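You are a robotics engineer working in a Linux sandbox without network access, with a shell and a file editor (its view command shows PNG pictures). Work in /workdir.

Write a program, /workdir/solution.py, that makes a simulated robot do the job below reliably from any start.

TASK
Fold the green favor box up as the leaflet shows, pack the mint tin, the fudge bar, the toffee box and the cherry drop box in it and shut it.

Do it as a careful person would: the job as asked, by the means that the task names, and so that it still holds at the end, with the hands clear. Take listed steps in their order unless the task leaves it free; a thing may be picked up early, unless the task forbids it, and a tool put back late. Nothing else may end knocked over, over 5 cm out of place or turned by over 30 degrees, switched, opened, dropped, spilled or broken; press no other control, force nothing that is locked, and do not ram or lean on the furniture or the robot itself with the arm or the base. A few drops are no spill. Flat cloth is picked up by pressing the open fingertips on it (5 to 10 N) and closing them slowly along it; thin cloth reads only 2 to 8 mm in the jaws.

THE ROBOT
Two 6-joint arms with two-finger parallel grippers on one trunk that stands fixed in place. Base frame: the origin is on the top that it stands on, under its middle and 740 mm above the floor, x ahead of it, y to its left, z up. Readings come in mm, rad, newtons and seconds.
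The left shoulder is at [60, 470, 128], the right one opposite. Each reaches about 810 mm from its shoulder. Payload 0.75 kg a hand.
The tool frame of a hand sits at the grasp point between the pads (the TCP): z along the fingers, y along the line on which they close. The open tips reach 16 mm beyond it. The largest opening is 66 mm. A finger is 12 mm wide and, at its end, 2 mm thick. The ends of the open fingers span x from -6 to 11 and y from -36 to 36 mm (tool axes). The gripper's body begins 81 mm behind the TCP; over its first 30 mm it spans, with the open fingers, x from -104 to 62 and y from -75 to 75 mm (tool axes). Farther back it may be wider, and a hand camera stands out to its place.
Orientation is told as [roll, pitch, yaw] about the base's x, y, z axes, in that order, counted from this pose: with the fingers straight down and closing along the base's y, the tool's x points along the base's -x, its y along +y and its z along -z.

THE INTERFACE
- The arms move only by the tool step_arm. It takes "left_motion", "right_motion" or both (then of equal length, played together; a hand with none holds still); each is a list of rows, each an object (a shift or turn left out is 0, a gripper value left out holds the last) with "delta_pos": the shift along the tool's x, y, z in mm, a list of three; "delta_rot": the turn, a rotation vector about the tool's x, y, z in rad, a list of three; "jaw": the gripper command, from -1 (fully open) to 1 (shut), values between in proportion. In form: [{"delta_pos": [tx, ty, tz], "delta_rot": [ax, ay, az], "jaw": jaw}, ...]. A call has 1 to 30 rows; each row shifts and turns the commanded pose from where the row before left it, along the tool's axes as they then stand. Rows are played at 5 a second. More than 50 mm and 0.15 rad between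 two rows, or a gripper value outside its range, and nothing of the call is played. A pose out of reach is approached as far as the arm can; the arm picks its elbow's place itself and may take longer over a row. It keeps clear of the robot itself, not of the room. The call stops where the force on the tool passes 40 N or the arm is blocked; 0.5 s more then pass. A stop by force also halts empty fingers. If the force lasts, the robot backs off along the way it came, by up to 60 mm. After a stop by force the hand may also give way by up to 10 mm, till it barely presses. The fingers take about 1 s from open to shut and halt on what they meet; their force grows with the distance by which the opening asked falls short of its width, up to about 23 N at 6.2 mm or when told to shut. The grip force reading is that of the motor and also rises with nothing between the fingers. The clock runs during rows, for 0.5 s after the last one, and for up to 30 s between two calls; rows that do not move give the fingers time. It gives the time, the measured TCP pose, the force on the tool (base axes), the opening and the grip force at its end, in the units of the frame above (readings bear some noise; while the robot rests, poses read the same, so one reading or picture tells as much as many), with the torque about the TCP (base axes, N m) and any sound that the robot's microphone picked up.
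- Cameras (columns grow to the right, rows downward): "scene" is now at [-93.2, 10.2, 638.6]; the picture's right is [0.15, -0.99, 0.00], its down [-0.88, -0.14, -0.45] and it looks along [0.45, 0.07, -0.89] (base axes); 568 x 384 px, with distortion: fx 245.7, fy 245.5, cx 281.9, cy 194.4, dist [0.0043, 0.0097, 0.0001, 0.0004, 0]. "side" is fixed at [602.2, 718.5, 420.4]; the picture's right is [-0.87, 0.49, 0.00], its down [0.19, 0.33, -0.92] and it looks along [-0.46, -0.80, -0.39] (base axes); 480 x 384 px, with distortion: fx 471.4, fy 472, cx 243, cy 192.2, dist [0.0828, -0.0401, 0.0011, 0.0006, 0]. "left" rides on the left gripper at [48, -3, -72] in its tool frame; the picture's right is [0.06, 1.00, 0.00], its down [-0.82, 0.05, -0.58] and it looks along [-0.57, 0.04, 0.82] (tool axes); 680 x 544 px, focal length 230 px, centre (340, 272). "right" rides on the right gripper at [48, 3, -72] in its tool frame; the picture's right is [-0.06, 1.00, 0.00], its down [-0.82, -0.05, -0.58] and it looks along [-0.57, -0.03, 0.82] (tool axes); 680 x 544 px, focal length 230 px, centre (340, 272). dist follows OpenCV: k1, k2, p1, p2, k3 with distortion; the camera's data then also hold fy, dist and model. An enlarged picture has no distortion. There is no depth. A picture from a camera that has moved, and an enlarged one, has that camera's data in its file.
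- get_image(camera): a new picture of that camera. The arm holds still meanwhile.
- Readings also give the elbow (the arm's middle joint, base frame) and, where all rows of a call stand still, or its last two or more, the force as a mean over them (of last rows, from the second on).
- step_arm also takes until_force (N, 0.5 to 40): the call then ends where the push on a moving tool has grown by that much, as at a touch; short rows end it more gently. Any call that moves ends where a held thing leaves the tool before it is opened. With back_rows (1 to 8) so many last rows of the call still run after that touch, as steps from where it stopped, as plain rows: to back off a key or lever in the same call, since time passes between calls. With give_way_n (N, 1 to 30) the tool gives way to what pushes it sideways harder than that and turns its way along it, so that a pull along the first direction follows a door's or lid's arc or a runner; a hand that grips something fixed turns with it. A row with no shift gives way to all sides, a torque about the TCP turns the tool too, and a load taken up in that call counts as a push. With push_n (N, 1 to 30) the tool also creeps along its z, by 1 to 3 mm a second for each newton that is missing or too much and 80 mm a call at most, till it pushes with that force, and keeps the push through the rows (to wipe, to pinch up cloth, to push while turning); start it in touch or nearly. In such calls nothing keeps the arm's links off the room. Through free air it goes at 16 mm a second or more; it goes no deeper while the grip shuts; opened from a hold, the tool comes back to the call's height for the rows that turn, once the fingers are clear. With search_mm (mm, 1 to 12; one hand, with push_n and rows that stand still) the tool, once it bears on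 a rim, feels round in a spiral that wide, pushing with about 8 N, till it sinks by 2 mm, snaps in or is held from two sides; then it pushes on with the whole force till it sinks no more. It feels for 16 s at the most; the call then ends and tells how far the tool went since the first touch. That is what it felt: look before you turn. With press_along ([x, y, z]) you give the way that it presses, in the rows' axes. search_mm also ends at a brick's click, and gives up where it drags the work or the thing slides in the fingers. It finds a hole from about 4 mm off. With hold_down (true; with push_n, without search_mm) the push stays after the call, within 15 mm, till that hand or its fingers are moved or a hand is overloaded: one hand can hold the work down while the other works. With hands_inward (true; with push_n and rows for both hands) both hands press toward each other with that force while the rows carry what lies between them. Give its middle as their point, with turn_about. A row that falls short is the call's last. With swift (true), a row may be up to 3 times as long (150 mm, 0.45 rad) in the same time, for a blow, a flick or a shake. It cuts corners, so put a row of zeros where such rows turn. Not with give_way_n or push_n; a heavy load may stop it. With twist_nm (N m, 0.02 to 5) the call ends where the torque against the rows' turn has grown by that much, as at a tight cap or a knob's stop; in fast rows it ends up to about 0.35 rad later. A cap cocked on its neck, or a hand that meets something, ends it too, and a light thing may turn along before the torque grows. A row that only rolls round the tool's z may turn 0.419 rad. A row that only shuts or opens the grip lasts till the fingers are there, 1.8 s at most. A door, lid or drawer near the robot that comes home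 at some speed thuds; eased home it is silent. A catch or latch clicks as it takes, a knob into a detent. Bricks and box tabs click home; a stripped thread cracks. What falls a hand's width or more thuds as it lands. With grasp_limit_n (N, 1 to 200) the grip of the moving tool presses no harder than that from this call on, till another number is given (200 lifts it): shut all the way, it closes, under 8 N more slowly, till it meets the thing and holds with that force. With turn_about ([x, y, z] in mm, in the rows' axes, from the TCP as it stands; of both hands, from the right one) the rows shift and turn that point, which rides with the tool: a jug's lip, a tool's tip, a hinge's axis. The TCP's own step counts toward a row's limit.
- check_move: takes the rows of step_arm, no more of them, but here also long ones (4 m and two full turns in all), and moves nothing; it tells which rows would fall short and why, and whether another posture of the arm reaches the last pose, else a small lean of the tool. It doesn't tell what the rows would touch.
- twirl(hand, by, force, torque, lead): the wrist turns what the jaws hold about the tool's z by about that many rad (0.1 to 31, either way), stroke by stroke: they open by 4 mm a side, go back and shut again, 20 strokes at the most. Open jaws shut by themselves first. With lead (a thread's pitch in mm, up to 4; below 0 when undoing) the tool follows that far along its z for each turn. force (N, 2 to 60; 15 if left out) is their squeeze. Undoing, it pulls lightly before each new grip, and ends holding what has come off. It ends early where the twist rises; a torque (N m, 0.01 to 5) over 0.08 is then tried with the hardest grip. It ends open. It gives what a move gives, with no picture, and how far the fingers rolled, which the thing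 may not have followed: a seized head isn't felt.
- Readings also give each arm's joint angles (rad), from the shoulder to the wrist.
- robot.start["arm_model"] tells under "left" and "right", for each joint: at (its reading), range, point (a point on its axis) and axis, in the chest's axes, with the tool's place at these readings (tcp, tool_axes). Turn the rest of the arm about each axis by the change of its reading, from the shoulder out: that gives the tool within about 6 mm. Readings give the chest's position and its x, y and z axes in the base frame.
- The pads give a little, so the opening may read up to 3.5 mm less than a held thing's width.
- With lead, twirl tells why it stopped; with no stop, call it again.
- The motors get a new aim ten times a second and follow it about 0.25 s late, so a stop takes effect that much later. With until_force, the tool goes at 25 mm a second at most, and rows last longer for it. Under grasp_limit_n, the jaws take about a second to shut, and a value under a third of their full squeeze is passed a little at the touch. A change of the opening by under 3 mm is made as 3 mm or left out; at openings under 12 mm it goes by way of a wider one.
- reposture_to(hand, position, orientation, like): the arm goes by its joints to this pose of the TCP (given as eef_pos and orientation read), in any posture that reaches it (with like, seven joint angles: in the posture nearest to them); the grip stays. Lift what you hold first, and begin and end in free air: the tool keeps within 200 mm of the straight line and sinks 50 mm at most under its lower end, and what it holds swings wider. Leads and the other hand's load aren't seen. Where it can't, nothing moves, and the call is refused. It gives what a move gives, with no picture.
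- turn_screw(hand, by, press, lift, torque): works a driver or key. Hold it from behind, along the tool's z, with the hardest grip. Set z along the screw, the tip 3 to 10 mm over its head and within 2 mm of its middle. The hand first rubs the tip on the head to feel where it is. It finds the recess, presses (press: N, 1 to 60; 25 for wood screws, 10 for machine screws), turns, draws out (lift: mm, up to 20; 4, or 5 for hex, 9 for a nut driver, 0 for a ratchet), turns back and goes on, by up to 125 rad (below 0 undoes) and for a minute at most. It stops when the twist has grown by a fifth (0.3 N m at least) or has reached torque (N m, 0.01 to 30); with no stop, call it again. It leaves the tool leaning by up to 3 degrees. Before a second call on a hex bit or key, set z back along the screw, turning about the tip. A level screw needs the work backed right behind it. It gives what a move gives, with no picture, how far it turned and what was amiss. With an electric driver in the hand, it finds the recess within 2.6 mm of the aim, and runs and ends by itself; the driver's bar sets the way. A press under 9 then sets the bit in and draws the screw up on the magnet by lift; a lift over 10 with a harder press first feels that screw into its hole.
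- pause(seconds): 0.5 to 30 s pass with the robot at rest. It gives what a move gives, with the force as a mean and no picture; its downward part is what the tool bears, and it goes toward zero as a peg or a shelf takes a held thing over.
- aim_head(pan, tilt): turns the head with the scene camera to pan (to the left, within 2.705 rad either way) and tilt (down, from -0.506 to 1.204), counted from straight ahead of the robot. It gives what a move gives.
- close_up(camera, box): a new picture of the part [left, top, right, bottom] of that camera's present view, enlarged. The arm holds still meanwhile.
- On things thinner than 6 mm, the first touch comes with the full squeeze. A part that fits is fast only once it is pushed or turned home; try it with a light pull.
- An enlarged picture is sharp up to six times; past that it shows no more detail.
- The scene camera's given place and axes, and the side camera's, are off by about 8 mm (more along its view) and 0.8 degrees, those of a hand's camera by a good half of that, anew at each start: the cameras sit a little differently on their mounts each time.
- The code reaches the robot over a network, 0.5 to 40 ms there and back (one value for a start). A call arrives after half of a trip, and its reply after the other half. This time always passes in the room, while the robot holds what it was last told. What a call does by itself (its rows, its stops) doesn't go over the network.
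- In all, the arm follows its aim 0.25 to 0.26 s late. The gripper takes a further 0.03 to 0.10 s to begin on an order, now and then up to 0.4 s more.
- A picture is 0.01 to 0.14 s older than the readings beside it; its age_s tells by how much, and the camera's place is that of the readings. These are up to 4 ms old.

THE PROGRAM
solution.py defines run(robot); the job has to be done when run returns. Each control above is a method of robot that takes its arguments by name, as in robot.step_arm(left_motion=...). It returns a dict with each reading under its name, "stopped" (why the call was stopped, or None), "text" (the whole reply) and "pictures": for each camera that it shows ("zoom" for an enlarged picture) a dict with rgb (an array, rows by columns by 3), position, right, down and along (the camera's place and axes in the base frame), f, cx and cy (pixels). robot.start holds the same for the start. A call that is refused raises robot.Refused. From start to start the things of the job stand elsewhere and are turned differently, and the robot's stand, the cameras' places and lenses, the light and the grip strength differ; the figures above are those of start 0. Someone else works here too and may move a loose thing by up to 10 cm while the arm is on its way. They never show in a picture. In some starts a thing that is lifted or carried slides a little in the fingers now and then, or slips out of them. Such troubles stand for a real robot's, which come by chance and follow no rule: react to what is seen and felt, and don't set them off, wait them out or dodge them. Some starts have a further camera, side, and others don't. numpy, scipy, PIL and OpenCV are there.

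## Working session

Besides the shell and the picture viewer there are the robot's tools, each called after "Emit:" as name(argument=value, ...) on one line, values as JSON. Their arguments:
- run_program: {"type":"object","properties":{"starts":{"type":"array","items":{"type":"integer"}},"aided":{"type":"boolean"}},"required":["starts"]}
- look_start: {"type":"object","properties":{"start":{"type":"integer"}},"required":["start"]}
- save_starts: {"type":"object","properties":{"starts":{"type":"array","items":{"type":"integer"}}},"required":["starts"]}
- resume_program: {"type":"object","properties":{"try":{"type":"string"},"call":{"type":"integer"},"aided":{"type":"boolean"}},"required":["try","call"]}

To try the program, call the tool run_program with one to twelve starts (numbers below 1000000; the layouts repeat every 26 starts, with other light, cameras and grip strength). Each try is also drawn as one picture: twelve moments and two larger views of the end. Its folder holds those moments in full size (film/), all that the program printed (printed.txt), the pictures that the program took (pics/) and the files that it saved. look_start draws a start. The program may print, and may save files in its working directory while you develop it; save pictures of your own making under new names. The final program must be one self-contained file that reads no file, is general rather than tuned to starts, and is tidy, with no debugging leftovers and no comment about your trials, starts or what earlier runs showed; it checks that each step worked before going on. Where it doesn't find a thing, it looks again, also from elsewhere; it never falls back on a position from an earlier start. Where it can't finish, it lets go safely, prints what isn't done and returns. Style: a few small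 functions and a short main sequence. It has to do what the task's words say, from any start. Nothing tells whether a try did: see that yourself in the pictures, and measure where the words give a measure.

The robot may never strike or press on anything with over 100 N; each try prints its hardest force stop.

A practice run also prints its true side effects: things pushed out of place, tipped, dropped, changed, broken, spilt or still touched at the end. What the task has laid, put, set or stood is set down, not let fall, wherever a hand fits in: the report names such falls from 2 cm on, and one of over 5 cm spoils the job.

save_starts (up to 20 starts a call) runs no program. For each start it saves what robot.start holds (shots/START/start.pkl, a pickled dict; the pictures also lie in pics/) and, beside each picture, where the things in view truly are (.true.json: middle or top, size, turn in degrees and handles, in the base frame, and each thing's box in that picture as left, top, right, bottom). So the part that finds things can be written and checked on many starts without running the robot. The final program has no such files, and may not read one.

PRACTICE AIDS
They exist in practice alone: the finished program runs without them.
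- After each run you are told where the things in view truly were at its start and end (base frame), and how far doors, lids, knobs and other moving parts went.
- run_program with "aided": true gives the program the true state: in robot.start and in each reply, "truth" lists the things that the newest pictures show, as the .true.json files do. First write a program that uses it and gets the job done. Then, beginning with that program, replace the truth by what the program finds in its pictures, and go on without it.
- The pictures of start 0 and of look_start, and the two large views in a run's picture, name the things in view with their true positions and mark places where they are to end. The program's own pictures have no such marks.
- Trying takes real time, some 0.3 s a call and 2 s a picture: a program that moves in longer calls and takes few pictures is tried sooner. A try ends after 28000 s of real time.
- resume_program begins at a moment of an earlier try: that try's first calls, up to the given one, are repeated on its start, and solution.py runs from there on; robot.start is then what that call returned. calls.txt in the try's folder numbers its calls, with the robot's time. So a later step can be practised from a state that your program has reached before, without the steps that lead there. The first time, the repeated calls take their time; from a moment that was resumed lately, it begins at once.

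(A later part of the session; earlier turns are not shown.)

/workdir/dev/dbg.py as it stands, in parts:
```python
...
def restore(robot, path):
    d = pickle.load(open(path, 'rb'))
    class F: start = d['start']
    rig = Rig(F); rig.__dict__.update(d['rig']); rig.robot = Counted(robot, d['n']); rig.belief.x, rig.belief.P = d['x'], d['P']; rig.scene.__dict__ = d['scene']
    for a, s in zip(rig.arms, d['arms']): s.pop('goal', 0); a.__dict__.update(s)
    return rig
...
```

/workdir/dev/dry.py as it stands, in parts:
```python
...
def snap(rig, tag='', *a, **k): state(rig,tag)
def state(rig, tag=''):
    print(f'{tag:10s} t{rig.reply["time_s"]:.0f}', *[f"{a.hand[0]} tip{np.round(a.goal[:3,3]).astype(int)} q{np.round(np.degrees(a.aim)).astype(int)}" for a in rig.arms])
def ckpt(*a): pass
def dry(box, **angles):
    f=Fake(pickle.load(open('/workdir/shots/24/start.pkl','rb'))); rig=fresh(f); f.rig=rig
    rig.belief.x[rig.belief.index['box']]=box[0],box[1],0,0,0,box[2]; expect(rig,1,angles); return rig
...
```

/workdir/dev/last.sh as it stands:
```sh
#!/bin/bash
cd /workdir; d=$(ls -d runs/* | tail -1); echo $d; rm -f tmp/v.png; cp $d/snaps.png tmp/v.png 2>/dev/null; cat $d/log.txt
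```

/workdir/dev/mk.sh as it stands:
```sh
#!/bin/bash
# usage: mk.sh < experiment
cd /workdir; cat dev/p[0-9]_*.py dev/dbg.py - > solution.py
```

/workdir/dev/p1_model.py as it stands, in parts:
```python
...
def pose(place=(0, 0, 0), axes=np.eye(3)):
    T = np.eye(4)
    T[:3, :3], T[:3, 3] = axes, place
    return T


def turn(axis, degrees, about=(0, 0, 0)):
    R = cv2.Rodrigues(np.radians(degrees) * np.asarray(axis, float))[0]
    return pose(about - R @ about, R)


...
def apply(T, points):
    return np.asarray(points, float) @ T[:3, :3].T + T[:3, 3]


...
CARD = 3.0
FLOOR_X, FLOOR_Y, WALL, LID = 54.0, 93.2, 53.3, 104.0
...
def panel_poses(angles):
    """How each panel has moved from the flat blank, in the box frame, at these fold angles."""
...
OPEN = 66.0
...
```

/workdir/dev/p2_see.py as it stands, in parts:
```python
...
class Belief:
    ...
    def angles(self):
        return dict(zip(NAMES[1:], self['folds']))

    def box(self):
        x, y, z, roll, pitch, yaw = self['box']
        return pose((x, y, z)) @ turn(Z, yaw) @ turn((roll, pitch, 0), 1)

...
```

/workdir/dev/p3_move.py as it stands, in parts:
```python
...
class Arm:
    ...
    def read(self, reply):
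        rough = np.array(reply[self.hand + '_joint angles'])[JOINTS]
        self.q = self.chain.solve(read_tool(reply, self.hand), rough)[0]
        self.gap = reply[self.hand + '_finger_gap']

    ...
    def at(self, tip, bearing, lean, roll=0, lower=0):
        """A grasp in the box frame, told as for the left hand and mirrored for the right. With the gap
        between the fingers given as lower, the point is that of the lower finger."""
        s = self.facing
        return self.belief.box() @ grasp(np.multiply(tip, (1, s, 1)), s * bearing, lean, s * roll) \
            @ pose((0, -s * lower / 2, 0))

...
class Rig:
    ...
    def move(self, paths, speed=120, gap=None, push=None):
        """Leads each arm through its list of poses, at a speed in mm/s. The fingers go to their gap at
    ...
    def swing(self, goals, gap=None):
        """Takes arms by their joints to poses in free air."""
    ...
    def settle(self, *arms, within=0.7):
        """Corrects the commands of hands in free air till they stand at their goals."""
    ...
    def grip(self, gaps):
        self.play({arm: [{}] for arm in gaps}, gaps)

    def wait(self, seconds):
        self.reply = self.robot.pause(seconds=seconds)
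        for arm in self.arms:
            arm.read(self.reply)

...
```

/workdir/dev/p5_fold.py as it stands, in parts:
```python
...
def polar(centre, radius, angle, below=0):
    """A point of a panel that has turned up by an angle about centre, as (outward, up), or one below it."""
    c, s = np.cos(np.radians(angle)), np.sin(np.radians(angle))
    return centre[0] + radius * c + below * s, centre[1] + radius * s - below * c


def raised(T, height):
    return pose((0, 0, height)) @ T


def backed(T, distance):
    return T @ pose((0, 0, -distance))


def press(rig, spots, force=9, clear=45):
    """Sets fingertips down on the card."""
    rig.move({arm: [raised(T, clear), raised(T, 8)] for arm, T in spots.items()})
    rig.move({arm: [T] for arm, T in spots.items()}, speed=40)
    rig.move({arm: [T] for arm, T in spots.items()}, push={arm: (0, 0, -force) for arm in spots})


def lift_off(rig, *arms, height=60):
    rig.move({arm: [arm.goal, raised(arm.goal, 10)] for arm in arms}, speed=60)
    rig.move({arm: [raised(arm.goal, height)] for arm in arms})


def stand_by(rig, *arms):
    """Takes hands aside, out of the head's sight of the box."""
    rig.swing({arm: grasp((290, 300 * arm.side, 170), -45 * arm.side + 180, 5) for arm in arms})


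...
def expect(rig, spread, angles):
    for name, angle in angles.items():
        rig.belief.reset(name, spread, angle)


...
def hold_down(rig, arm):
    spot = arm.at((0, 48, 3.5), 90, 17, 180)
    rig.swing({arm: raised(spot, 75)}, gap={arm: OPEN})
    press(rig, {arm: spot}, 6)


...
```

View /workdir/tmp/v.png

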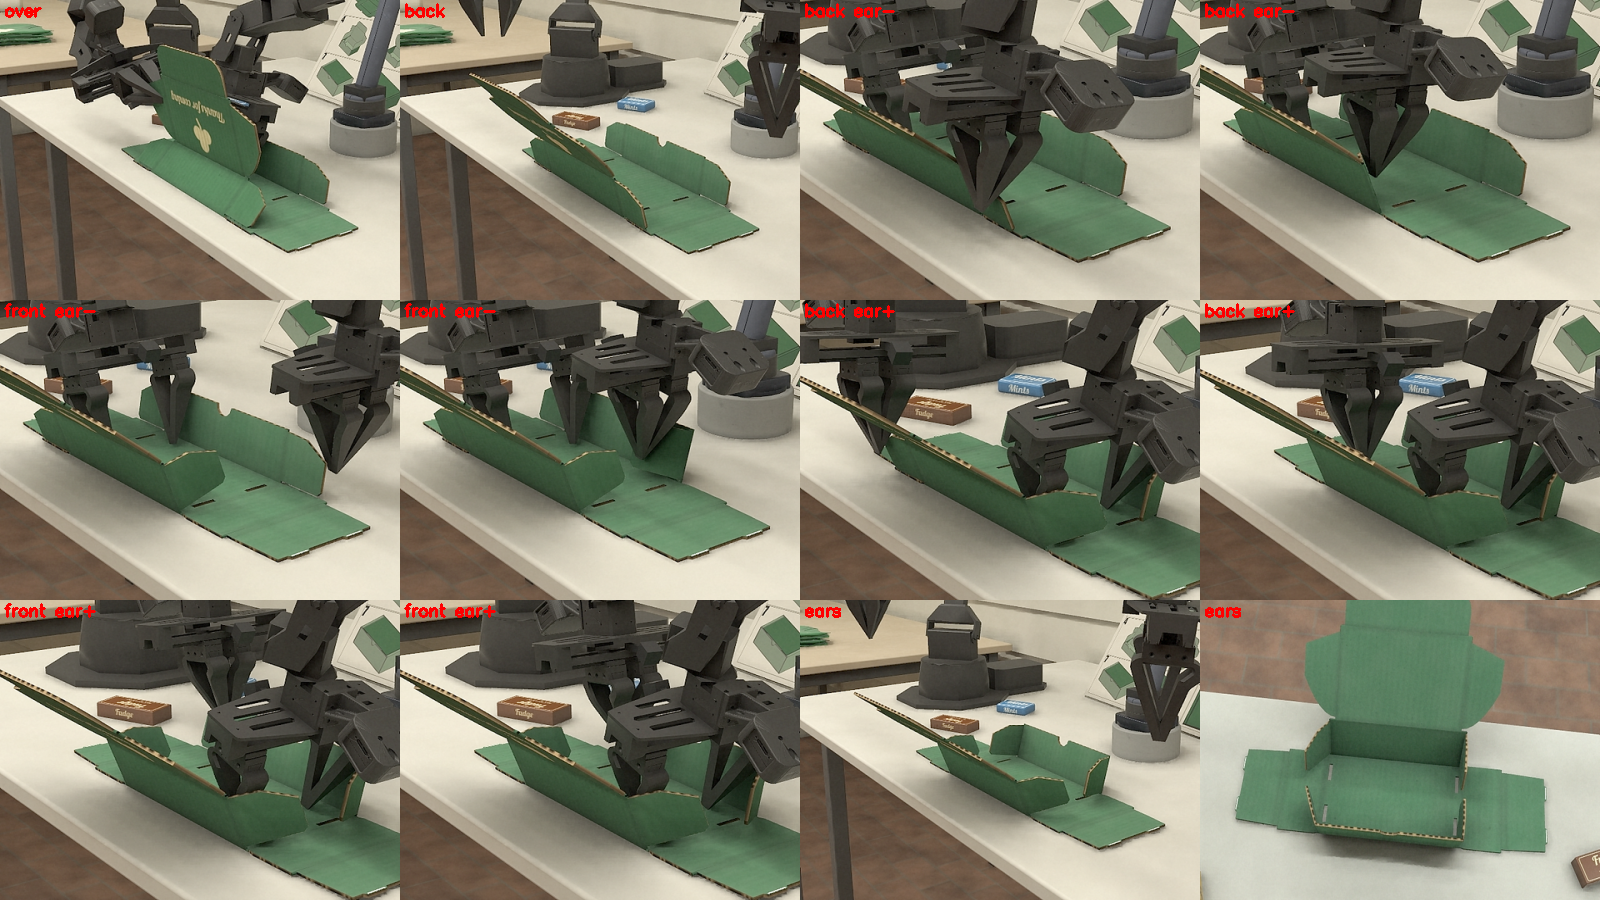

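```bash
cd /workdir; python3 - <<'E'
s=open('dev/p3_move.py').read()
s=s.replace("@ pose((0, -s * lower / 2, 0))","@ pose((0, -s * np.sign(roll) * lower / 2, 0))")
open('dev/p3_move.py','w').write(s)
s=open('dev/p5_fold.py').read()
s=s.replace("spot = arm.at((0, 48, 3.5), 90, 17, 180)\n    rig.swing({arm: raised(spot, 75)}, gap={arm: OPEN})","spot = arm.at((0, 38, 3.5), 90, 17, 180)\n    rig.swing({arm: raised(spot, 75)}, gap={arm: 40})")
s+='''

def fold_side(rig, arm):
    at = (0, 130 * arm.facing, 40)

    def finger(y, z, lean=50, gap=0):
        return arm.at((0, y, z), 90, lean, -90, gap)

    rig.swing({arm: finger(215, 50, 50, OPEN)}, gap={arm: OPEN})
    press(rig, {arm: finger(211, 1.5, 50, OPEN)}, 2, 20); state(rig, 'down')
    inward = -arm.facing * rig.belief.box()[:3, 1]
    rig.move({arm: [finger(201, 1.5, 50, OPEN)]}, speed=15, push={arm: inward - Z}); snap(rig, 'touch', at, 300, ('side',))
    for way in ((5, 10, 20), (30, 45, 60), (75, 90)):
        rig.move({arm: [finger(*polar((150, 1.5 + a / 30), 51, a), 50, OPEN) for a in way]}, speed=30, push={arm: inward}); state(rig, str(way[-1]))
    rig.move({arm: [finger(165, 80, 50, OPEN), finger(225, 70, 50, OPEN)]})
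    rig.move({arm: [finger(215, 6)]}, gap={arm: 0}); snap(rig, 'pried', at, 300, ('side',))
    rig.move({arm: [finger(190, 7), finger(165, 18), finger(145, 32)]}, speed=60); snap(rig, 'half', at, 300, ('side',))
    rig.move({arm: [finger(122, 41), finger(99, 42)]}, speed=60); snap(rig, 'up', at, 300, ('side',))
    for gap in (15, 30, 45):
        rig.move({arm: [finger(96, 40, 50, gap)]}, speed=30, gap={arm: gap})
    snap(rig, 'open', at, 300, ('side',))
    rig.move({arm: [finger(96, 36, 30, 45)]}, speed=60); state(rig, '30')
    rig.move({arm: [finger(96, 30, 10, 45)]}, speed=60); snap(rig, 'down', at, 300, ('side',))
    for gap in (35, 25, 15, 0):
        rig.move({arm: [finger(95, 25, 6, max(gap, 10))]}, speed=30, gap={arm: gap}); rig.wait(0.5); state(rig, f'gap {gap}')
    snap(rig, 'shut', at, 300, ('side',))
    rig.grip({arm: 30})
    rig.move({arm: [raised(arm.goal, 70)]}); snap(rig, 'free', at, 300, ('side',))
'''
open('dev/p5_fold.py','w').write(s)
E
cat > tmp/e.py <<'E'
def experiment(robot):
    rig = restore(robot, '/workdir/runs/020_start24/ck_ears.pkl'); L, R = rig.arms
    hold_down(rig, R); ckpt(rig, 'held')
    fold_side(rig, L); lift_off(rig, R, height=75); stand_by(rig, L, R); snap(rig, 'end', (0, 0, 30), 350); ckpt(rig, 'side')
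E
dev/mk.sh < tmp/e.py; python3 dev/dry.py <<'E' | cut -c1-150
rig=dry((230,0,-180), front=81); L,R=rig.arms
hold_down(rig,R); fold_side(rig,L); stand_by(rig,L)
E
```

```text
down       t14 l tip[230 190  27] q[ 33   0 150  95  40 -51] r tip[230 -38   4] q[ 65  21 106  11  39 147]
touch      t15 l tip[230 180  27] q[ 36   1 149  97  39 -50] r tip[230 -38   4] q[ 65  21 106  11  39 147]
20         t16 l tip[230 177  45] q[ 36  -3 148  91  38 -42] r tip[230 -38   4] q[ 65  21 106  11  39 147]
60         t18 l tip[230 154  73] q[ 41  -6 144  83  36 -29] r tip[230 -38   4] q[ 65  21 106  11  39 147]
90         t20 l tip[230 129  81] q[ 45  -5 140  83  33 -24] r tip[230 -38   4] q[ 65  21 106  11  39 147]
pried      t23 l tip[230 215   6] q[ 27   4 154  97  43 -61] r tip[230 -38   4] q[ 65  21 106  11  39 147]
half       t25 l tip[230 145  32] q[ 43   3 145  99  35 -47] r tip[230 -38   4] q[ 65  21 106  11  39 147]
up         t26 l tip[230  99  42] q[ 50   6 137  99  30 -39] r tip[230 -38   4] q[ 65  21 106  11  39 147]
open       t29 l tip[230  82  57] q[ 52   5 134  94  28 -31] r tip[230 -38   4] q[ 65  21 106  11  39 147]
30         t30 l tip[230  77  47] q[ 59   7 121  32  30  34] r tip[230 -38   4] q[ 65  21 106  11  39 147]
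down       t31 l tip[230  74  34] q[ 64  16 105   6  50  61] r tip[230 -38   4] q[ 65  21 106  11  39 147]
gap 35     t33 l tip[230  78  27] q[ 65  18 102   3  54  63] r tip[230 -38   4] q[ 65  21 106  11  39 147]
gap 25     t34 l tip[230  83  26] q[ 65  18 104   3  54  63] r tip[230 -38   4] q[ 65  21 106  11  39 147]
gap 15     t35 l tip[230  88  26] q[ 64  17 105   3  53  62] r tip[230 -38   4] q[ 65  21 106  11  39 147]
gap 0      t36 l tip[230  90  26] q[ 64  17 105   3  53  62] r tip[230 -38   4] q[ 65  21 106  11  39 147]
shut       t36 l tip[230  90  26] q[ 64  17 105   3  53  62] r tip[230 -38   4] q[ 65  21 106  11  39 147]
free       t38 l tip[230  90  96] q[64 11 99  3 65 63] r tip[230 -38   4] q[ 65  21 106  11  39 147]
```

Emit:
resume_program(try="020_start24", call=149, aided=true)

```text
start 24: the program ran to its end; ended at 272 s after 9 calls; force stops 1, the hardest at 40 N; side effects: favour box is still touched; picture: runs/021_start24/film.png
truly, at the start (base frame, mm): green favor box middle [223.0, -11.0, 2.0], turned 93.0 degrees; mint tin middle [26.0, -306.0, 9.0], turned 116.0 degrees; green favor box inside top [219.0, -11.0, 3.0], turned 93.0 degrees; fudge bar middle [167.0, -274.0, 9.0], turned -66.0 degrees; toffee box middle [62.0, 231.0, 9.0], turned -8.0 degrees; cherry drop box middle [72.0, 339.0, 9.0], turned 111.0 degrees; green favor box left front ear middle [308.0, -120.0, 2.0], turned to -0.0 degrees (shut 90.0, open 0.0); green favor box right front ear middle [296.0, 107.0, 2.0], turned to -0.0 degrees (shut 90.0, open 0.0); green favor box left outer wall middle [230.0, -131.0, 2.0], turned to -0.0 degrees (shut 90.0, open 0.0); green favor box left wall top middle [231.0, -161.0, 2.0], turned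 to 0.0 degrees (shut 90.0, open 0.0); green favor box left inner wall middle [233.0, -190.0, 2.0], turned to 0.0 degrees (shut 90.0, open 0.0); green favor box right outer wall middle [216.0, 109.0, 2.0], turned to -0.0 degrees (shut 90.0, open 0.0); green favor box right wall top middle [215.0, 139.0, 2.0], turned to 0.0 degrees (shut 90.0, open 0.0); green favor box front wall middle [303.0, -7.0, 2.0], turned to 0.0 degrees (shut 90.0, open 0.0); green favor box right inner wall middle [213.0, 168.0, 2.0], turned to 0.0 degrees (shut 90.0, open 0.0); green favor box left back ear middle [150.0, -129.0, 2.0], turned to 0.0 degrees (shut 90.0, open 0.0)
truly, at the end (base frame, mm): green favor box middle [221.0, 4.0, 2.0], turned -89.0 degrees; mint tin middle [26.0, -306.0, 9.0], turned 116.0 degrees; green favor box inside top [225.0, 4.0, 3.0], turned -89.0 degrees; fudge bar middle [167.0, -274.0, 9.0], turned -66.0 degrees; toffee box middle [62.0, 249.0, 9.0], turned 19.0 degrees; cherry drop box middle [72.0, 339.0, 9.0], turned 111.0 degrees; green favor box left inner wall middle [218.0, 183.0, 3.0], turned to -0.0 degrees (shut 90.0, open 0.0); green favor box right front ear middle [185.0, -87.0, 32.0], turned to 88.9 degrees (shut 90.0, open 0.0); green favor box right back ear middle [263.0, -86.0, 33.0], turned to 89.2 degrees (shut 90.0, open 0.0); green favor box left wall top middle [219.0, 154.0, 2.0], turned to -0.0 degrees (shut 90.0, open 0.0); green favor box front wall middle [161.0, 3.0, 27.0], turned to 76.0 degrees (shut 90.0, open 0.0); green favor box right outer wall middle [223.0, -116.0, 2.0], turned to 0.1 degrees (shut 90.0, open 0.0); green favor box back wall middle [284.0, 5.0, 27.0], turned to 70.2 degrees (shut 90.0, open 0.0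); green favor box left outer wall middle [219.0, 124.0, 2.0], turned to 0.8 degrees (shut 90.0, open 0.0); green favor box right wall top middle [223.0, -146.0, 2.0], turned to -0.0 degrees (shut 90.0, open 0.0); green favor box left back ear middle [263.0, 107.0, 32.0], turned to 57.6 degrees (shut 90.0, open 0.0)
truly, parts that move: green favor box left front ear turns from 90 (shut) to 0 (open) degrees: -0 at the start, -1.1 to 150.4 on the way, 67.7 at the end; green favor box right front ear turns from 90 (shut) to 0 (open) degrees: -0 at the start, -1.1 to 152.5 on the way, 88.9 at the end; green favor box left outer wall turns from 90 (shut) to 0 (open) degrees: -0 at the start, -0 to 1 on the way, 0.8 at the end; green favor box left wall top turns from 90 (shut) to 0 (open) degrees: 0 at the start, 0 to 0 on the way, -0 at the end; green favor box left inner wall turns from 90 (shut) to 0 (open) degrees: 0 at the start, 0 to 0 on the way, -0 at the end; green favor box right outer wall turns from 90 (shut) to 0 (open) degrees: -0 at the start, -0 to 0.5 on the way, 0.1 at the end; green favor box right wall top turns from 90 (shut) to 0 (open) degrees: 0 at the start, 0 to 0 on the way, -0 at the end; green favor box front wall turns from 90 (shut) to 0 (open) degrees: 0 at the start, 0 to 90.1 on the way, 76 at the end
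```

```bash
cd /workdir; dev/last.sh | sed 's/ R\[[^|]*|/ |/; s/wing[+-]=-1//g' | cut -c1-250
```

```text
runs/021_start24
CKPT held call 153 t 264.9
down       L[   2.3 -190.7   28.5] e[ 2.3 -0.9  1.7] F[-1 11 18] g65 | box[221.0, 4.0, 2.0]y-179t0 front ear+=89 back ear+=89 front=76 back=70 outer-=1 back ear-=58
~~~^^^^^^^^
  File "solution.py", line 809, in fold_side
    rig.move({arm: [finger(201, 1.5, 50, OPEN)]}, speed=15, push={arm: inward - Z}); snap(rig, 'touch', at, 300, ('side',))
    ~~~~~~~~^^^^^^^^^^^^^^^^^^^^^^^^^^^^^^^^^^^^^^^^^^^^^^^^^^^^^^^^^^^^^^^^^^^^^^^
  File "solution.py", line 544, in move
    self.play({arm: [arm.row(*step) for step in plan[1:]] for arm, plan in plans.items()}, gap)
    ~~~~~~~~~^^^^^^^^^^^^^^^^^^^^^^^^^^^^^^^^^^^^^^^^^^^^^^^^^^^^^^^^^^^^^^^^^^^^^^^^^^^^^^^^^^
  File "solution.py", line 907, in play
    _play(self, rows, gap)
    ~~~~~^^^^^^^^^^^^^^^^^
  File "solution.py", line 528, in play
    raise Failed('a move was stopped: ' + str(self.reply['stopped']))
<run_path>.Failed: a move was stopped: stopped in row 3 (left hand): the force on the tool passed its limit at 40 N (the readings are from after the stop); the commanded pose is now the measured one
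```

View /workdir/tmp/v.png

```text
The path /workdir/tmp/v.png does not exist. Please provide a valid path.
```

```bash
cd /workdir; python3 - <<'E'
s=open('dev/p5_fold.py').read()
s=s[:s.index('def fold_side')]
s+='''def fold_side(rig, arm, other):
    at = (0, 110 * arm.facing, 40)

    def finger(y, z, lean=48, gap=0):
        return arm.at((8, y, z), 90, lean, -90, gap)

    x = apply(panel_poses(rig.belief.angles())['front'], (92, 0, CARD / 2))[0]
    hold = other.at((FLOOR_X + 1, 45, 28), 90, 15, 180)
    over = other.at((x, 45, 28), 90, 15, 180)
    rig.swing({other: backed(over, 60), arm: finger(228, 60)}, gap={other: 40, arm: 0})
    rig.move({other: [over], arm: [finger(222, 7)]}, speed=80)
    rig.settle(other, arm, within=1.5)
    rig.move({other: [hold]}, speed=10, gap={other: 0})
    box = rig.belief.box()
    tilted = box @ turn(X, 5 * arm.facing, (0, -205 * arm.facing, 0)) @ np.linalg.inv(box) @ hold
    rig.move({other: [raised(tilted, 4)]}, speed=30); snap(rig, 'lifted', at, 400, ('side',))
    rig.move({arm: [finger(190, 8)]}, speed=50)
    rig.move({other: [hold], arm: [finger(178, 14)]}, speed=30, push={other: -4 * Z}); snap(rig, 'under', at, 300, ('side',))
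    rig.move({arm: [finger(160, 24), finger(143, 34)]}, speed=60); snap(rig, 'half', at, 300, ('side',))
    rig.move({arm: [finger(122, 41), finger(99, 42)]}, speed=60); snap(rig, 'up', at, 300, ('side',))
    for gap in (15, 30, 45):
        rig.move({arm: [finger(96, 40, 50, gap)]}, speed=30, gap={arm: gap})
    snap(rig, 'open', at, 300, ('side',))
    rig.move({arm: [finger(96, 36, 30, 45)]}, speed=60); state(rig, '30')
    rig.move({arm: [finger(96, 30, 10, 45)]}, speed=60); snap(rig, 'down', at, 300, ('side',))
    for gap in (35, 25, 15, 0):
        rig.move({arm: [finger(95, 25, 6, max(gap, 10))]}, speed=30, gap={arm: gap}); rig.wait(0.5); state(rig, f'gap {gap}')
    snap(rig, 'shut', at, 300, ('side',))
    rig.grip({arm: 30, other: 30})
    rig.move({arm: [raised(arm.goal, 70)], other: [backed(other.goal, 70)]}); snap(rig, 'free', at, 300, ('side',))
'''
open('dev/p5_fold.py','w').write(s)
E
cat > tmp/e.py <<'E'
def experiment(robot):
    rig = restore(robot, '/workdir/runs/020_start24/ck_ears.pkl'); L, R = rig.arms
    expect(rig, 1, {'front': 76}); rig.belief.x[rig.belief.index['box']] = 221, 2, 0, 0, 0, -179.5
    fold_side(rig, L, R); stand_by(rig, L, R); snap(rig, 'end', (0, 0, 30), 350); ckpt(rig, 'side')
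E
dev/mk.sh < tmp/e.py; python3 dev/dry.py <<'E' | cut -c1-150 | tail -3
rig=dry((230,0,-180), front=81); L,R=rig.arms
fold_side(rig,L,R); stand_by(rig,L)
E
```

```text
gap 0      t23 l tip[222  90  26] q[ 65  16 106   3  52  63] r tip[175 -45  28] q[ 73  15 109   7  42 158]
shut       t23 l tip[222  90  26] q[ 65  16 106   3  52  63] r tip[175 -45  28] q[ 73  15 109   7  42 158]
free       t24 l tip[222  90  96] q[ 65  10 100   3  65  64] r tip[175 -63  96] q[ 72   6 107   6  53 159]
```

Emit:
resume_program(try="020_start24", call=149, aided=true)

```text
start 24: the program ran to its end; ended at 295 s after 36 calls; force stops 0; side effects: none; picture: runs/022_start24/film.png
truly, at the start (base frame, mm): green favor box middle [223.0, -11.0, 2.0], turned 93.0 degrees; mint tin middle [26.0, -306.0, 9.0], turned 116.0 degrees; green favor box inside top [219.0, -11.0, 3.0], turned 93.0 degrees; fudge bar middle [167.0, -274.0, 9.0], turned -66.0 degrees; toffee box middle [62.0, 231.0, 9.0], turned -8.0 degrees; cherry drop box middle [72.0, 339.0, 9.0], turned 111.0 degrees; green favor box left front ear middle [308.0, -120.0, 2.0], turned to -0.0 degrees (shut 90.0, open 0.0); green favor box right front ear middle [296.0, 107.0, 2.0], turned to -0.0 degrees (shut 90.0, open 0.0); green favor box left outer wall middle [230.0, -131.0, 2.0], turned to -0.0 degrees (shut 90.0, open 0.0); green favor box left wall top middle [231.0, -161.0, 2.0], turned to 0.0 degrees (shut 90.0, open 0.0); green favor box left inner wall middle [233.0, -190.0, 2.0], turned to 0.0 degrees (shut 90.0, open 0.0); green favor box right outer wall middle [216.0, 109.0, 2.0], turned to -0.0 degrees (shut 90.0, open 0.0); green favor box right wall top middle [215.0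, 139.0, 2.0], turned to 0.0 degrees (shut 90.0, open 0.0); green favor box front wall middle [303.0, -7.0, 2.0], turned to 0.0 degrees (shut 90.0, open 0.0); green favor box right inner wall middle [213.0, 168.0, 2.0], turned to 0.0 degrees (shut 90.0, open 0.0); green favor box left back ear middle [150.0, -129.0, 2.0], turned to 0.0 degrees (shut 90.0, open 0.0)
truly, at the end (base frame, mm): green favor box middle [220.0, 5.0, 2.0], turned -89.0 degrees; mint tin middle [26.0, -306.0, 9.0], turned 116.0 degrees; green favor box inside top [224.0, 5.0, 3.0], turned -89.0 degrees; fudge bar middle [167.0, -274.0, 9.0], turned -66.0 degrees; toffee box middle [62.0, 249.0, 9.0], turned 19.0 degrees; cherry drop box middle [72.0, 339.0, 9.0], turned 111.0 degrees; green favor box left lid wing middle [329.0, 108.0, 86.0], turned to -1.3 degrees (shut 90.0, open 0.0); green favor box left inner wall middle [216.0, 153.0, 35.0], turned to 1.0 degrees (shut 90.0, open 0.0); green favor box right lid wing middle [334.0, -94.0, 86.0], turned to -1.3 degrees (shut 90.0, open 0.0); green favor box right inner wall middle [224.0, -175.0, 2.0], turned to 0.0 degrees (shut 90.0, open 0.0); green favor box left wall top middle [216.0, 151.0, 6.0], turned to 84.4 degrees (shut 90.0, open 0.0); green favor box right wall top middle [223.0, -145.0, 2.0], turned to 0.1 degrees (shut 90.0, open 0.0); green favor box left back ear middle [258.0, 101.0, 33.0], turned to 75.3 degrees (shut 90.0, open 0.0); green favor box right back ear middle [262.0, -85.0, 33.0], turned to 89.1 degrees (shut 90.0, open 0.0); green favor box left outer wall middle [217.0, 125.0, 2.0], turned to 0.9 degrees (shut 90.0, open 0.0); green favor box right outer wall middle [223.0, -115.0, 2.0], turned to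 -0.1 degrees (shut 90.0, open 0.0)
truly, parts that move: green favor box left front ear turns from 90 (shut) to 0 (open) degrees: -0 at the start, -0 to 92 on the way, 85.1 at the end; green favor box right front ear turns from 90 (shut) to 0 (open) degrees: -0 at the start, -0 to 88.9 on the way, 88.8 at the end; green favor box left outer wall turns from 90 (shut) to 0 (open) degrees: -0 at the start, -0 to 11.6 on the way, 0.9 at the end; green favor box left wall top turns from 90 (shut) to 0 (open) degrees: 0 at the start, 0 to 148.4 on the way, 84.4 at the end; green favor box left inner wall turns from 90 (shut) to 0 (open) degrees: 0 at the start, 0 to 11.7 on the way, 1 at the end; green favor box right outer wall turns from 90 (shut) to 0 (open) degrees: -0 at the start, -0.1 to 3.8 on the way, -0.1 at the end; green favor box right wall top turns from 90 (shut) to 0 (open) degrees: 0 at the start, 0 to 0.1 on the way, 0.1 at the end; green favor box front wall turns from 90 (shut) to 0 (open) degrees: 0 at the start, 0 to 89.6 on the way, 81.7 at the end
```

```bash
cd /workdir; dev/last.sh | sed 's/ R\[[^|]*|/ |/; s/wing[+-]=-1//g; s/ ear/E/g' | cut -c1-250
```

```text
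runs/022_start24
lifted     L[   5.9 -221.7    8.1] e[-2.1  0.3  1.1] F[ 1 -1 -6] g0 | box[219.0, 2.0, 15.0]y-179t7 frontE+=89 front=84 outer+=4 backE+=89 outer-=1 back=70
under      L[   6.8 -179.6   13.2] e[-1.2 -1.6 -0.8] F[ 0  5 -5] g0 | box[219.0, 0.0, 2.0]y-179t0 inner-=12 frontE+=89 top-=13 front=90 outer-=9 outer+=1 frontE-=68 backE+=89 backE-=58
half       L[   7.1 -146.9   30.9] e[-0.9 -3.9 -3.1] F[ 3  6 -6] g0 | box[218.0, 1.0, 2.0]y-179t0 inner-=11 top-=61 frontE+=89 outer-=12 front=89 frontE-=68 backE-=58 outer+=1 backE+=89
up         L[   7.7 -100.4   40.6] e[-0.3 -1.4 -1.3] F[-2  7  2] g0 | box[219.0, 1.0, 2.0]y-179t0 inner-=8 frontE-=85 outer-=8 frontE+=89 top-=131 backE-=86 front=89 outer+=1 backE+=89
open       L[  8. -83.  56.] e[ 0.  -1.4 -1.2] F[ 1  2 -4] g45 | box[219.0, 2.0, 2.0]y-179t0 frontE+=89 inner-=7 frontE-=85 backE-=85 front=89 outer-=4 top-=136 outer+=1 backE+=89 
30         L[  8.4 -76.8  48.1] e[ 0.4 -0.3  0.9] F[-4  5  1] g45 | box[219.0, 2.0, 2.0]y-179t0 frontE-=85 frontE+=89 inner-=7 backE-=85 front=89 outer-=2 top-=139 outer+=1 backE+=89 back=72
down       L[  6.3 -74.   35.9] e[-1.7 -0.1  2. ] F[-2  7  1] g45 | box[219.0, 2.0, 2.0]y-179t0 frontE-=87 frontE+=89 backE-=87 inner-=7 front=89 top-=143 outer+=1 backE+=89 back=72
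gap 35     L[  6.1 -75.7  29.4] e[-1.9  1.9  2.5] F[-2  6  2] g35 | box[219.0, 2.0, 2.0]y-179t0 frontE-=92 backE-=92 frontE+=89 inner-=7 front=90 top-=148 outer+=1 backE+=89 back=72
gap 25     L[  6.1 -84.3  23.7] e[-1.9 -1.7 -2.6] F[ 3 -7 -2] g25 | box[219.0, 3.0, 2.0]y-179t0 frontE-=85 backE-=75 frontE+=89 outer-=1 front=90 inner-=1 top-=84 outer+=1 backE+=89 back=72
gap 15     L[  6.7 -89.4  23.5] e[-1.3 -1.9 -2.3] F[ 4 -6  0] g15 | box[219.0, 3.0, 2.0]y-179t0 frontE-=85 backE-=75 outer-=1 frontE+=89 inner-=1 front=90 top-=84 outer+=1 backE+=89 back=72
gap 0      L[  7.2 -90.6  23.5] e[-0.8 -0.5 -2. ] F[ 2 -8  1] g3 | box[218.0, 4.0, 2.0]y-179t0 frontE-=87 backE-=75 outer-=1 frontE+=89 inner-=1 front=90 top-=84 outer+=1 backE+=89 back=72
shut       L[  7.2 -90.6  23.5] e[-0.8 -0.5 -2. ] F[ 2 -8  1] g3 | box[218.0, 4.0, 2.0]y-179t0 frontE-=87 backE-=75 outer-=1 frontE+=89 inner-=1 front=90 top-=84 outer+=1 backE+=89 back=72
free       L[  5.7 -92.   94.4] e[-2.3 -2.  -1.1] F[ 1  0 -4] g30 | box[220.0, 5.0, 2.0]y-179t0 frontE+=89 frontE-=85 backE-=75 inner-=1 front=82 outer-=1 top-=84  backE+=89
end        L[ -71.2 -299.2  167.7] e[ 0.4 -1.9 -2.3] F[ 5 -4  2] g30 | box[220.0, 5.0, 2.0]y-179t0  inner-=1  top-=84 backE-=75 backE+=89 outer-=1
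CKPT side call 185 t 294.7
```

View /workdir/tmp/v.png

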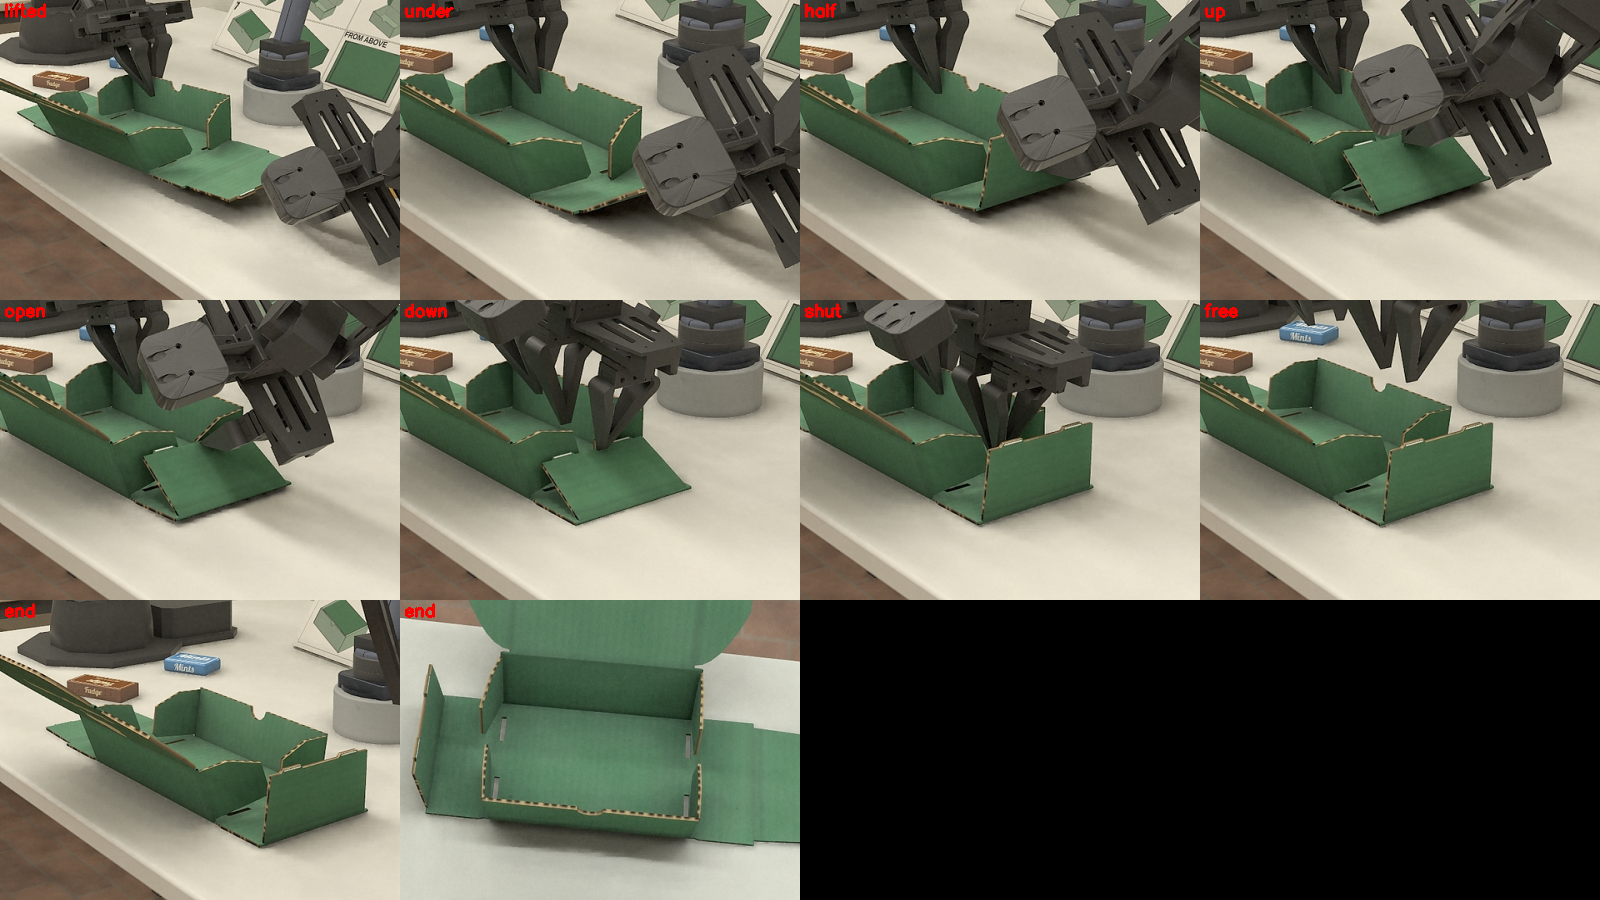

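```bash
cd /workdir; sed -i 's/fold_side(rig, L, R)/fold_side(rig, R, L)/' tmp/e.py; python3 - <<'E'
s=open('dev/p5_fold.py').read()
a=s.index('def fold_side')
s=s[:a]+s[a:].replace("300, ('side',))","260, ('side', arm.hand))").replace("snap(rig, 'lifted', at, 400, ('side',))","state(rig, 'lifted')").replace("snap(rig, 'under', at, 260, ('side', arm.hand))","state(rig, 'under')").replace("snap(rig, 'free', at, 260, ('side', arm.hand))","state(rig, 'free')")
s=s.replace("rig.move({arm: [finger(190, 8)]}, speed=50)","rig.move({arm: [finger(188, 8)]}, speed=50)")
s=s.replace("arm: [finger(178, 14)]}","arm: [finger(186, 20)]}").replace("[finger(160, 24), finger(143, 34)]","[finger(172, 42), finger(148, 48)]").replace("[finger(122, 41), finger(99, 42)]","[finger(122, 44), finger(99, 42)]")
open('dev/p5_fold.py','w').write(s)
E
dev/mk.sh < tmp/e.py
```

```text
(no output)
```

Emit:
resume_program(try="020_start24", call=149, aided=true)

```text
start 24: the program ran to its end; ended at 280 s after 23 calls; force stops 1, the hardest at 40 N; side effects: favour box front is still touched; favour box right roll is still touched; picture: runs/023_start24/film.png
truly, at the start (base frame, mm): green favor box middle [223.0, -11.0, 2.0], turned 93.0 degrees; mint tin middle [26.0, -306.0, 9.0], turned 116.0 degrees; green favor box inside top [219.0, -11.0, 3.0], turned 93.0 degrees; fudge bar middle [167.0, -274.0, 9.0], turned -66.0 degrees; toffee box middle [62.0, 231.0, 9.0], turned -8.0 degrees; cherry drop box middle [72.0, 339.0, 9.0], turned 111.0 degrees; green favor box left front ear middle [308.0, -120.0, 2.0], turned to -0.0 degrees (shut 90.0, open 0.0); green favor box right front ear middle [296.0, 107.0, 2.0], turned to -0.0 degrees (shut 90.0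, open 0.0); green favor box left outer wall middle [230.0, -131.0, 2.0], turned to -0.0 degrees (shut 90.0, open 0.0); green favor box left wall top middle [231.0, -161.0, 2.0], turned to 0.0 degrees (shut 90.0, open 0.0); green favor box left inner wall middle [233.0, -190.0, 2.0], turned to 0.0 degrees (shut 90.0, open 0.0); green favor box right outer wall middle [216.0, 109.0, 2.0], turned to -0.0 degrees (shut 90.0, open 0.0); green favor box right wall top middle [215.0, 139.0, 2.0], turned to 0.0 degrees (shut 90.0, open 0.0); green favor box front wall middle [303.0, -7.0, 2.0], turned to 0.0 degrees (shut 90.0, open 0.0); green favor box right inner wall middle [213.0, 168.0, 2.0], turned to 0.0 degrees (shut 90.0, open 0.0); green favor box left back ear middle [150.0, -129.0, 2.0], turned to 0.0 degrees (shut 90.0, open 0.0)
truly, at the end (base frame, mm): green favor box middle [226.0, 22.0, 2.0], turned -81.0 degrees; mint tin middle [26.0, -306.0, 9.0], turned 116.0 degrees; green favor box inside top [230.0, 23.0, 3.0], turned -81.0 degrees; fudge bar middle [167.0, -274.0, 9.0], turned -66.0 degrees; toffee box middle [62.0, 249.0, 9.0], turned 19.0 degrees; cherry drop box middle [72.0, 339.0, 9.0], turned 111.0 degrees; green favor box right wall top middle [241.0, -67.0, 58.0], turned to 18.9 degrees (shut 90.0, open 0.0); green favor box right outer wall middle [241.0, -69.0, 28.0], turned to 91.6 degrees (shut 90.0, open 0.0); green favor box right inner wall middle [239.0, -57.0, 85.0], turned to 1.8 degrees (shut 90.0, open 0.0); green favor box left front ear middle [178.0, 114.0, 27.0], turned to 67.9 degrees (shut 90.0, open 0.0); green favor box front wall middle [172.0, 13.0, 28.0], turned to 89.5 degrees (shut 90.0, open 0.0); green favor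 box right back ear middle [280.0, -58.0, 33.0], turned to 94.5 degrees (shut 90.0, open 0.0); green favor box right front ear middle [201.0, -57.0, 27.0], turned to 133.8 degrees (shut 90.0, open 0.0); green favor box left outer wall middle [206.0, 140.0, 2.0], turned to 1.0 degrees (shut 90.0, open 0.0); green favor box left back ear middle [252.0, 130.0, 32.0], turned to 57.7 degrees (shut 90.0, open 0.0); green favor box left wall top middle [201.0, 170.0, 3.0], turned to 0.2 degrees (shut 90.0, open 0.0)
truly, parts that move: green favor box left front ear turns from 90 (shut) to 0 (open) degrees: -0 at the start, -0 to 67.9 on the way, 67.9 at the end; green favor box right front ear turns from 90 (shut) to 0 (open) degrees: -0 at the start, -0 to 155.6 on the way, 133.8 at the end; green favor box left outer wall turns from 90 (shut) to 0 (open) degrees: -0 at the start, -0 to 4 on the way, 1 at the end; green favor box left wall top turns from 90 (shut) to 0 (open) degrees: 0 at the start, 0 to 0.2 on the way, 0.2 at the end; green favor box left inner wall turns from 90 (shut) to 0 (open) degrees: 0 at the start, 0 to 0.1 on the way, 0.1 at the end; green favor box right outer wall turns from 90 (shut) to 0 (open) degrees: -0 at the start, -0 to 92.2 on the way, 91.6 at the end; green favor box right wall top turns from 90 (shut) to 0 (open) degrees: 0 at the start, 0 to 34.5 on the way, 18.9 at the end; green favor box front wall turns from 90 (shut) to 0 (open) degrees: 0 at the start, 0 to 90.4 on the way, 89.5 at the end
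```

```bash
cd /workdir; dev/last.sh | sed 's/ L\[[^R]*R/ R/; s/wing[+-]=-1//g; s/ ear/E/g; s/[a-zE]*-=[-0-9]*//g' | cut -c1-250
```

```text
runs/023_start24
lifted     R[  7.1 221.4   8.1] e[-0.9 -0.6  1.1] F[-1  0 -1] g0 | box[218.0, 8.0, 15.0]y-179t7  front=85   back=70
under      R[ 10.  185.2  18.6] e[ 2.  -0.8 -1.4] F[ 0 -2 -6] g0 | box[218.0, 8.0, 2.0]y-179t0 inner+=7  top+=8 front=90 outer+=12   frontE+=89 backE+=89
half       R[  6.8 149.   48.8] e[-1.2  1.   0.8] F[-4 -8  1] g0 | box[218.0, 8.0, 2.0]y-178t0 inner+=9 top+=33  front=90 outer+=26 frontE+=89 backE+=89  
up         R[ 5.6 94.7 54.1] e[-2.4 -4.3 12.1] F[-3 -8 11] g0 | box[218.0, 8.0, 2.0]y-178t0 top+=16 inner+=2 outer+=85  frontE+=89 front=90 backE+=89  
open       R[-5.2 95.5 44.7] e[-13.2  14.  -12.5] F[  7 -25  -6] g43 | box[225.0, 14.0, 5.0]y-174t2 top+=22 outer+=92  inner+=2 front=89 backE+=96 frontE+=156  
ig, L, R); snap(rig, 'end', (0, 0, 30), 350); ckpt(rig, 'side')
    ~~~~~~~~~^^^^^^^^^^^
  File "solution.py", line 823, in fold_side
    rig.move({arm: [finger(96, 36, 30, 45)]}, speed=60); state(rig, '30')
    ~~~~~~~~^^^^^^^^^^^^^^^^^^^^^^^^^^^^^^^^^^^^^^^^^^^
  File "solution.py", line 544, in move
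    self.play({arm: [arm.row(*step) for step in plan[1:]] for arm, plan in plans.items()}, gap)
    ~~~~~~~~~^^^^^^^^^^^^^^^^^^^^^^^^^^^^^^^^^^^^^^^^^^^^^^^^^^^^^^^^^^^^^^^^^^^^^^^^^^^^^^^^^^
  File "solution.py", line 911, in play
    _play(self, rows, gap)
    ~~~~~^^^^^^^^^^^^^^^^^
  File "solution.py", line 528, in play
    raise Failed('a move was stopped: ' + str(self.reply['stopped']))
<run_path>.Failed: a move was stopped: stopped in row 4 (right hand): the force on the tool passed its limit at 40 N (the readings are from after the stop); the commanded pose is now the measured one
```

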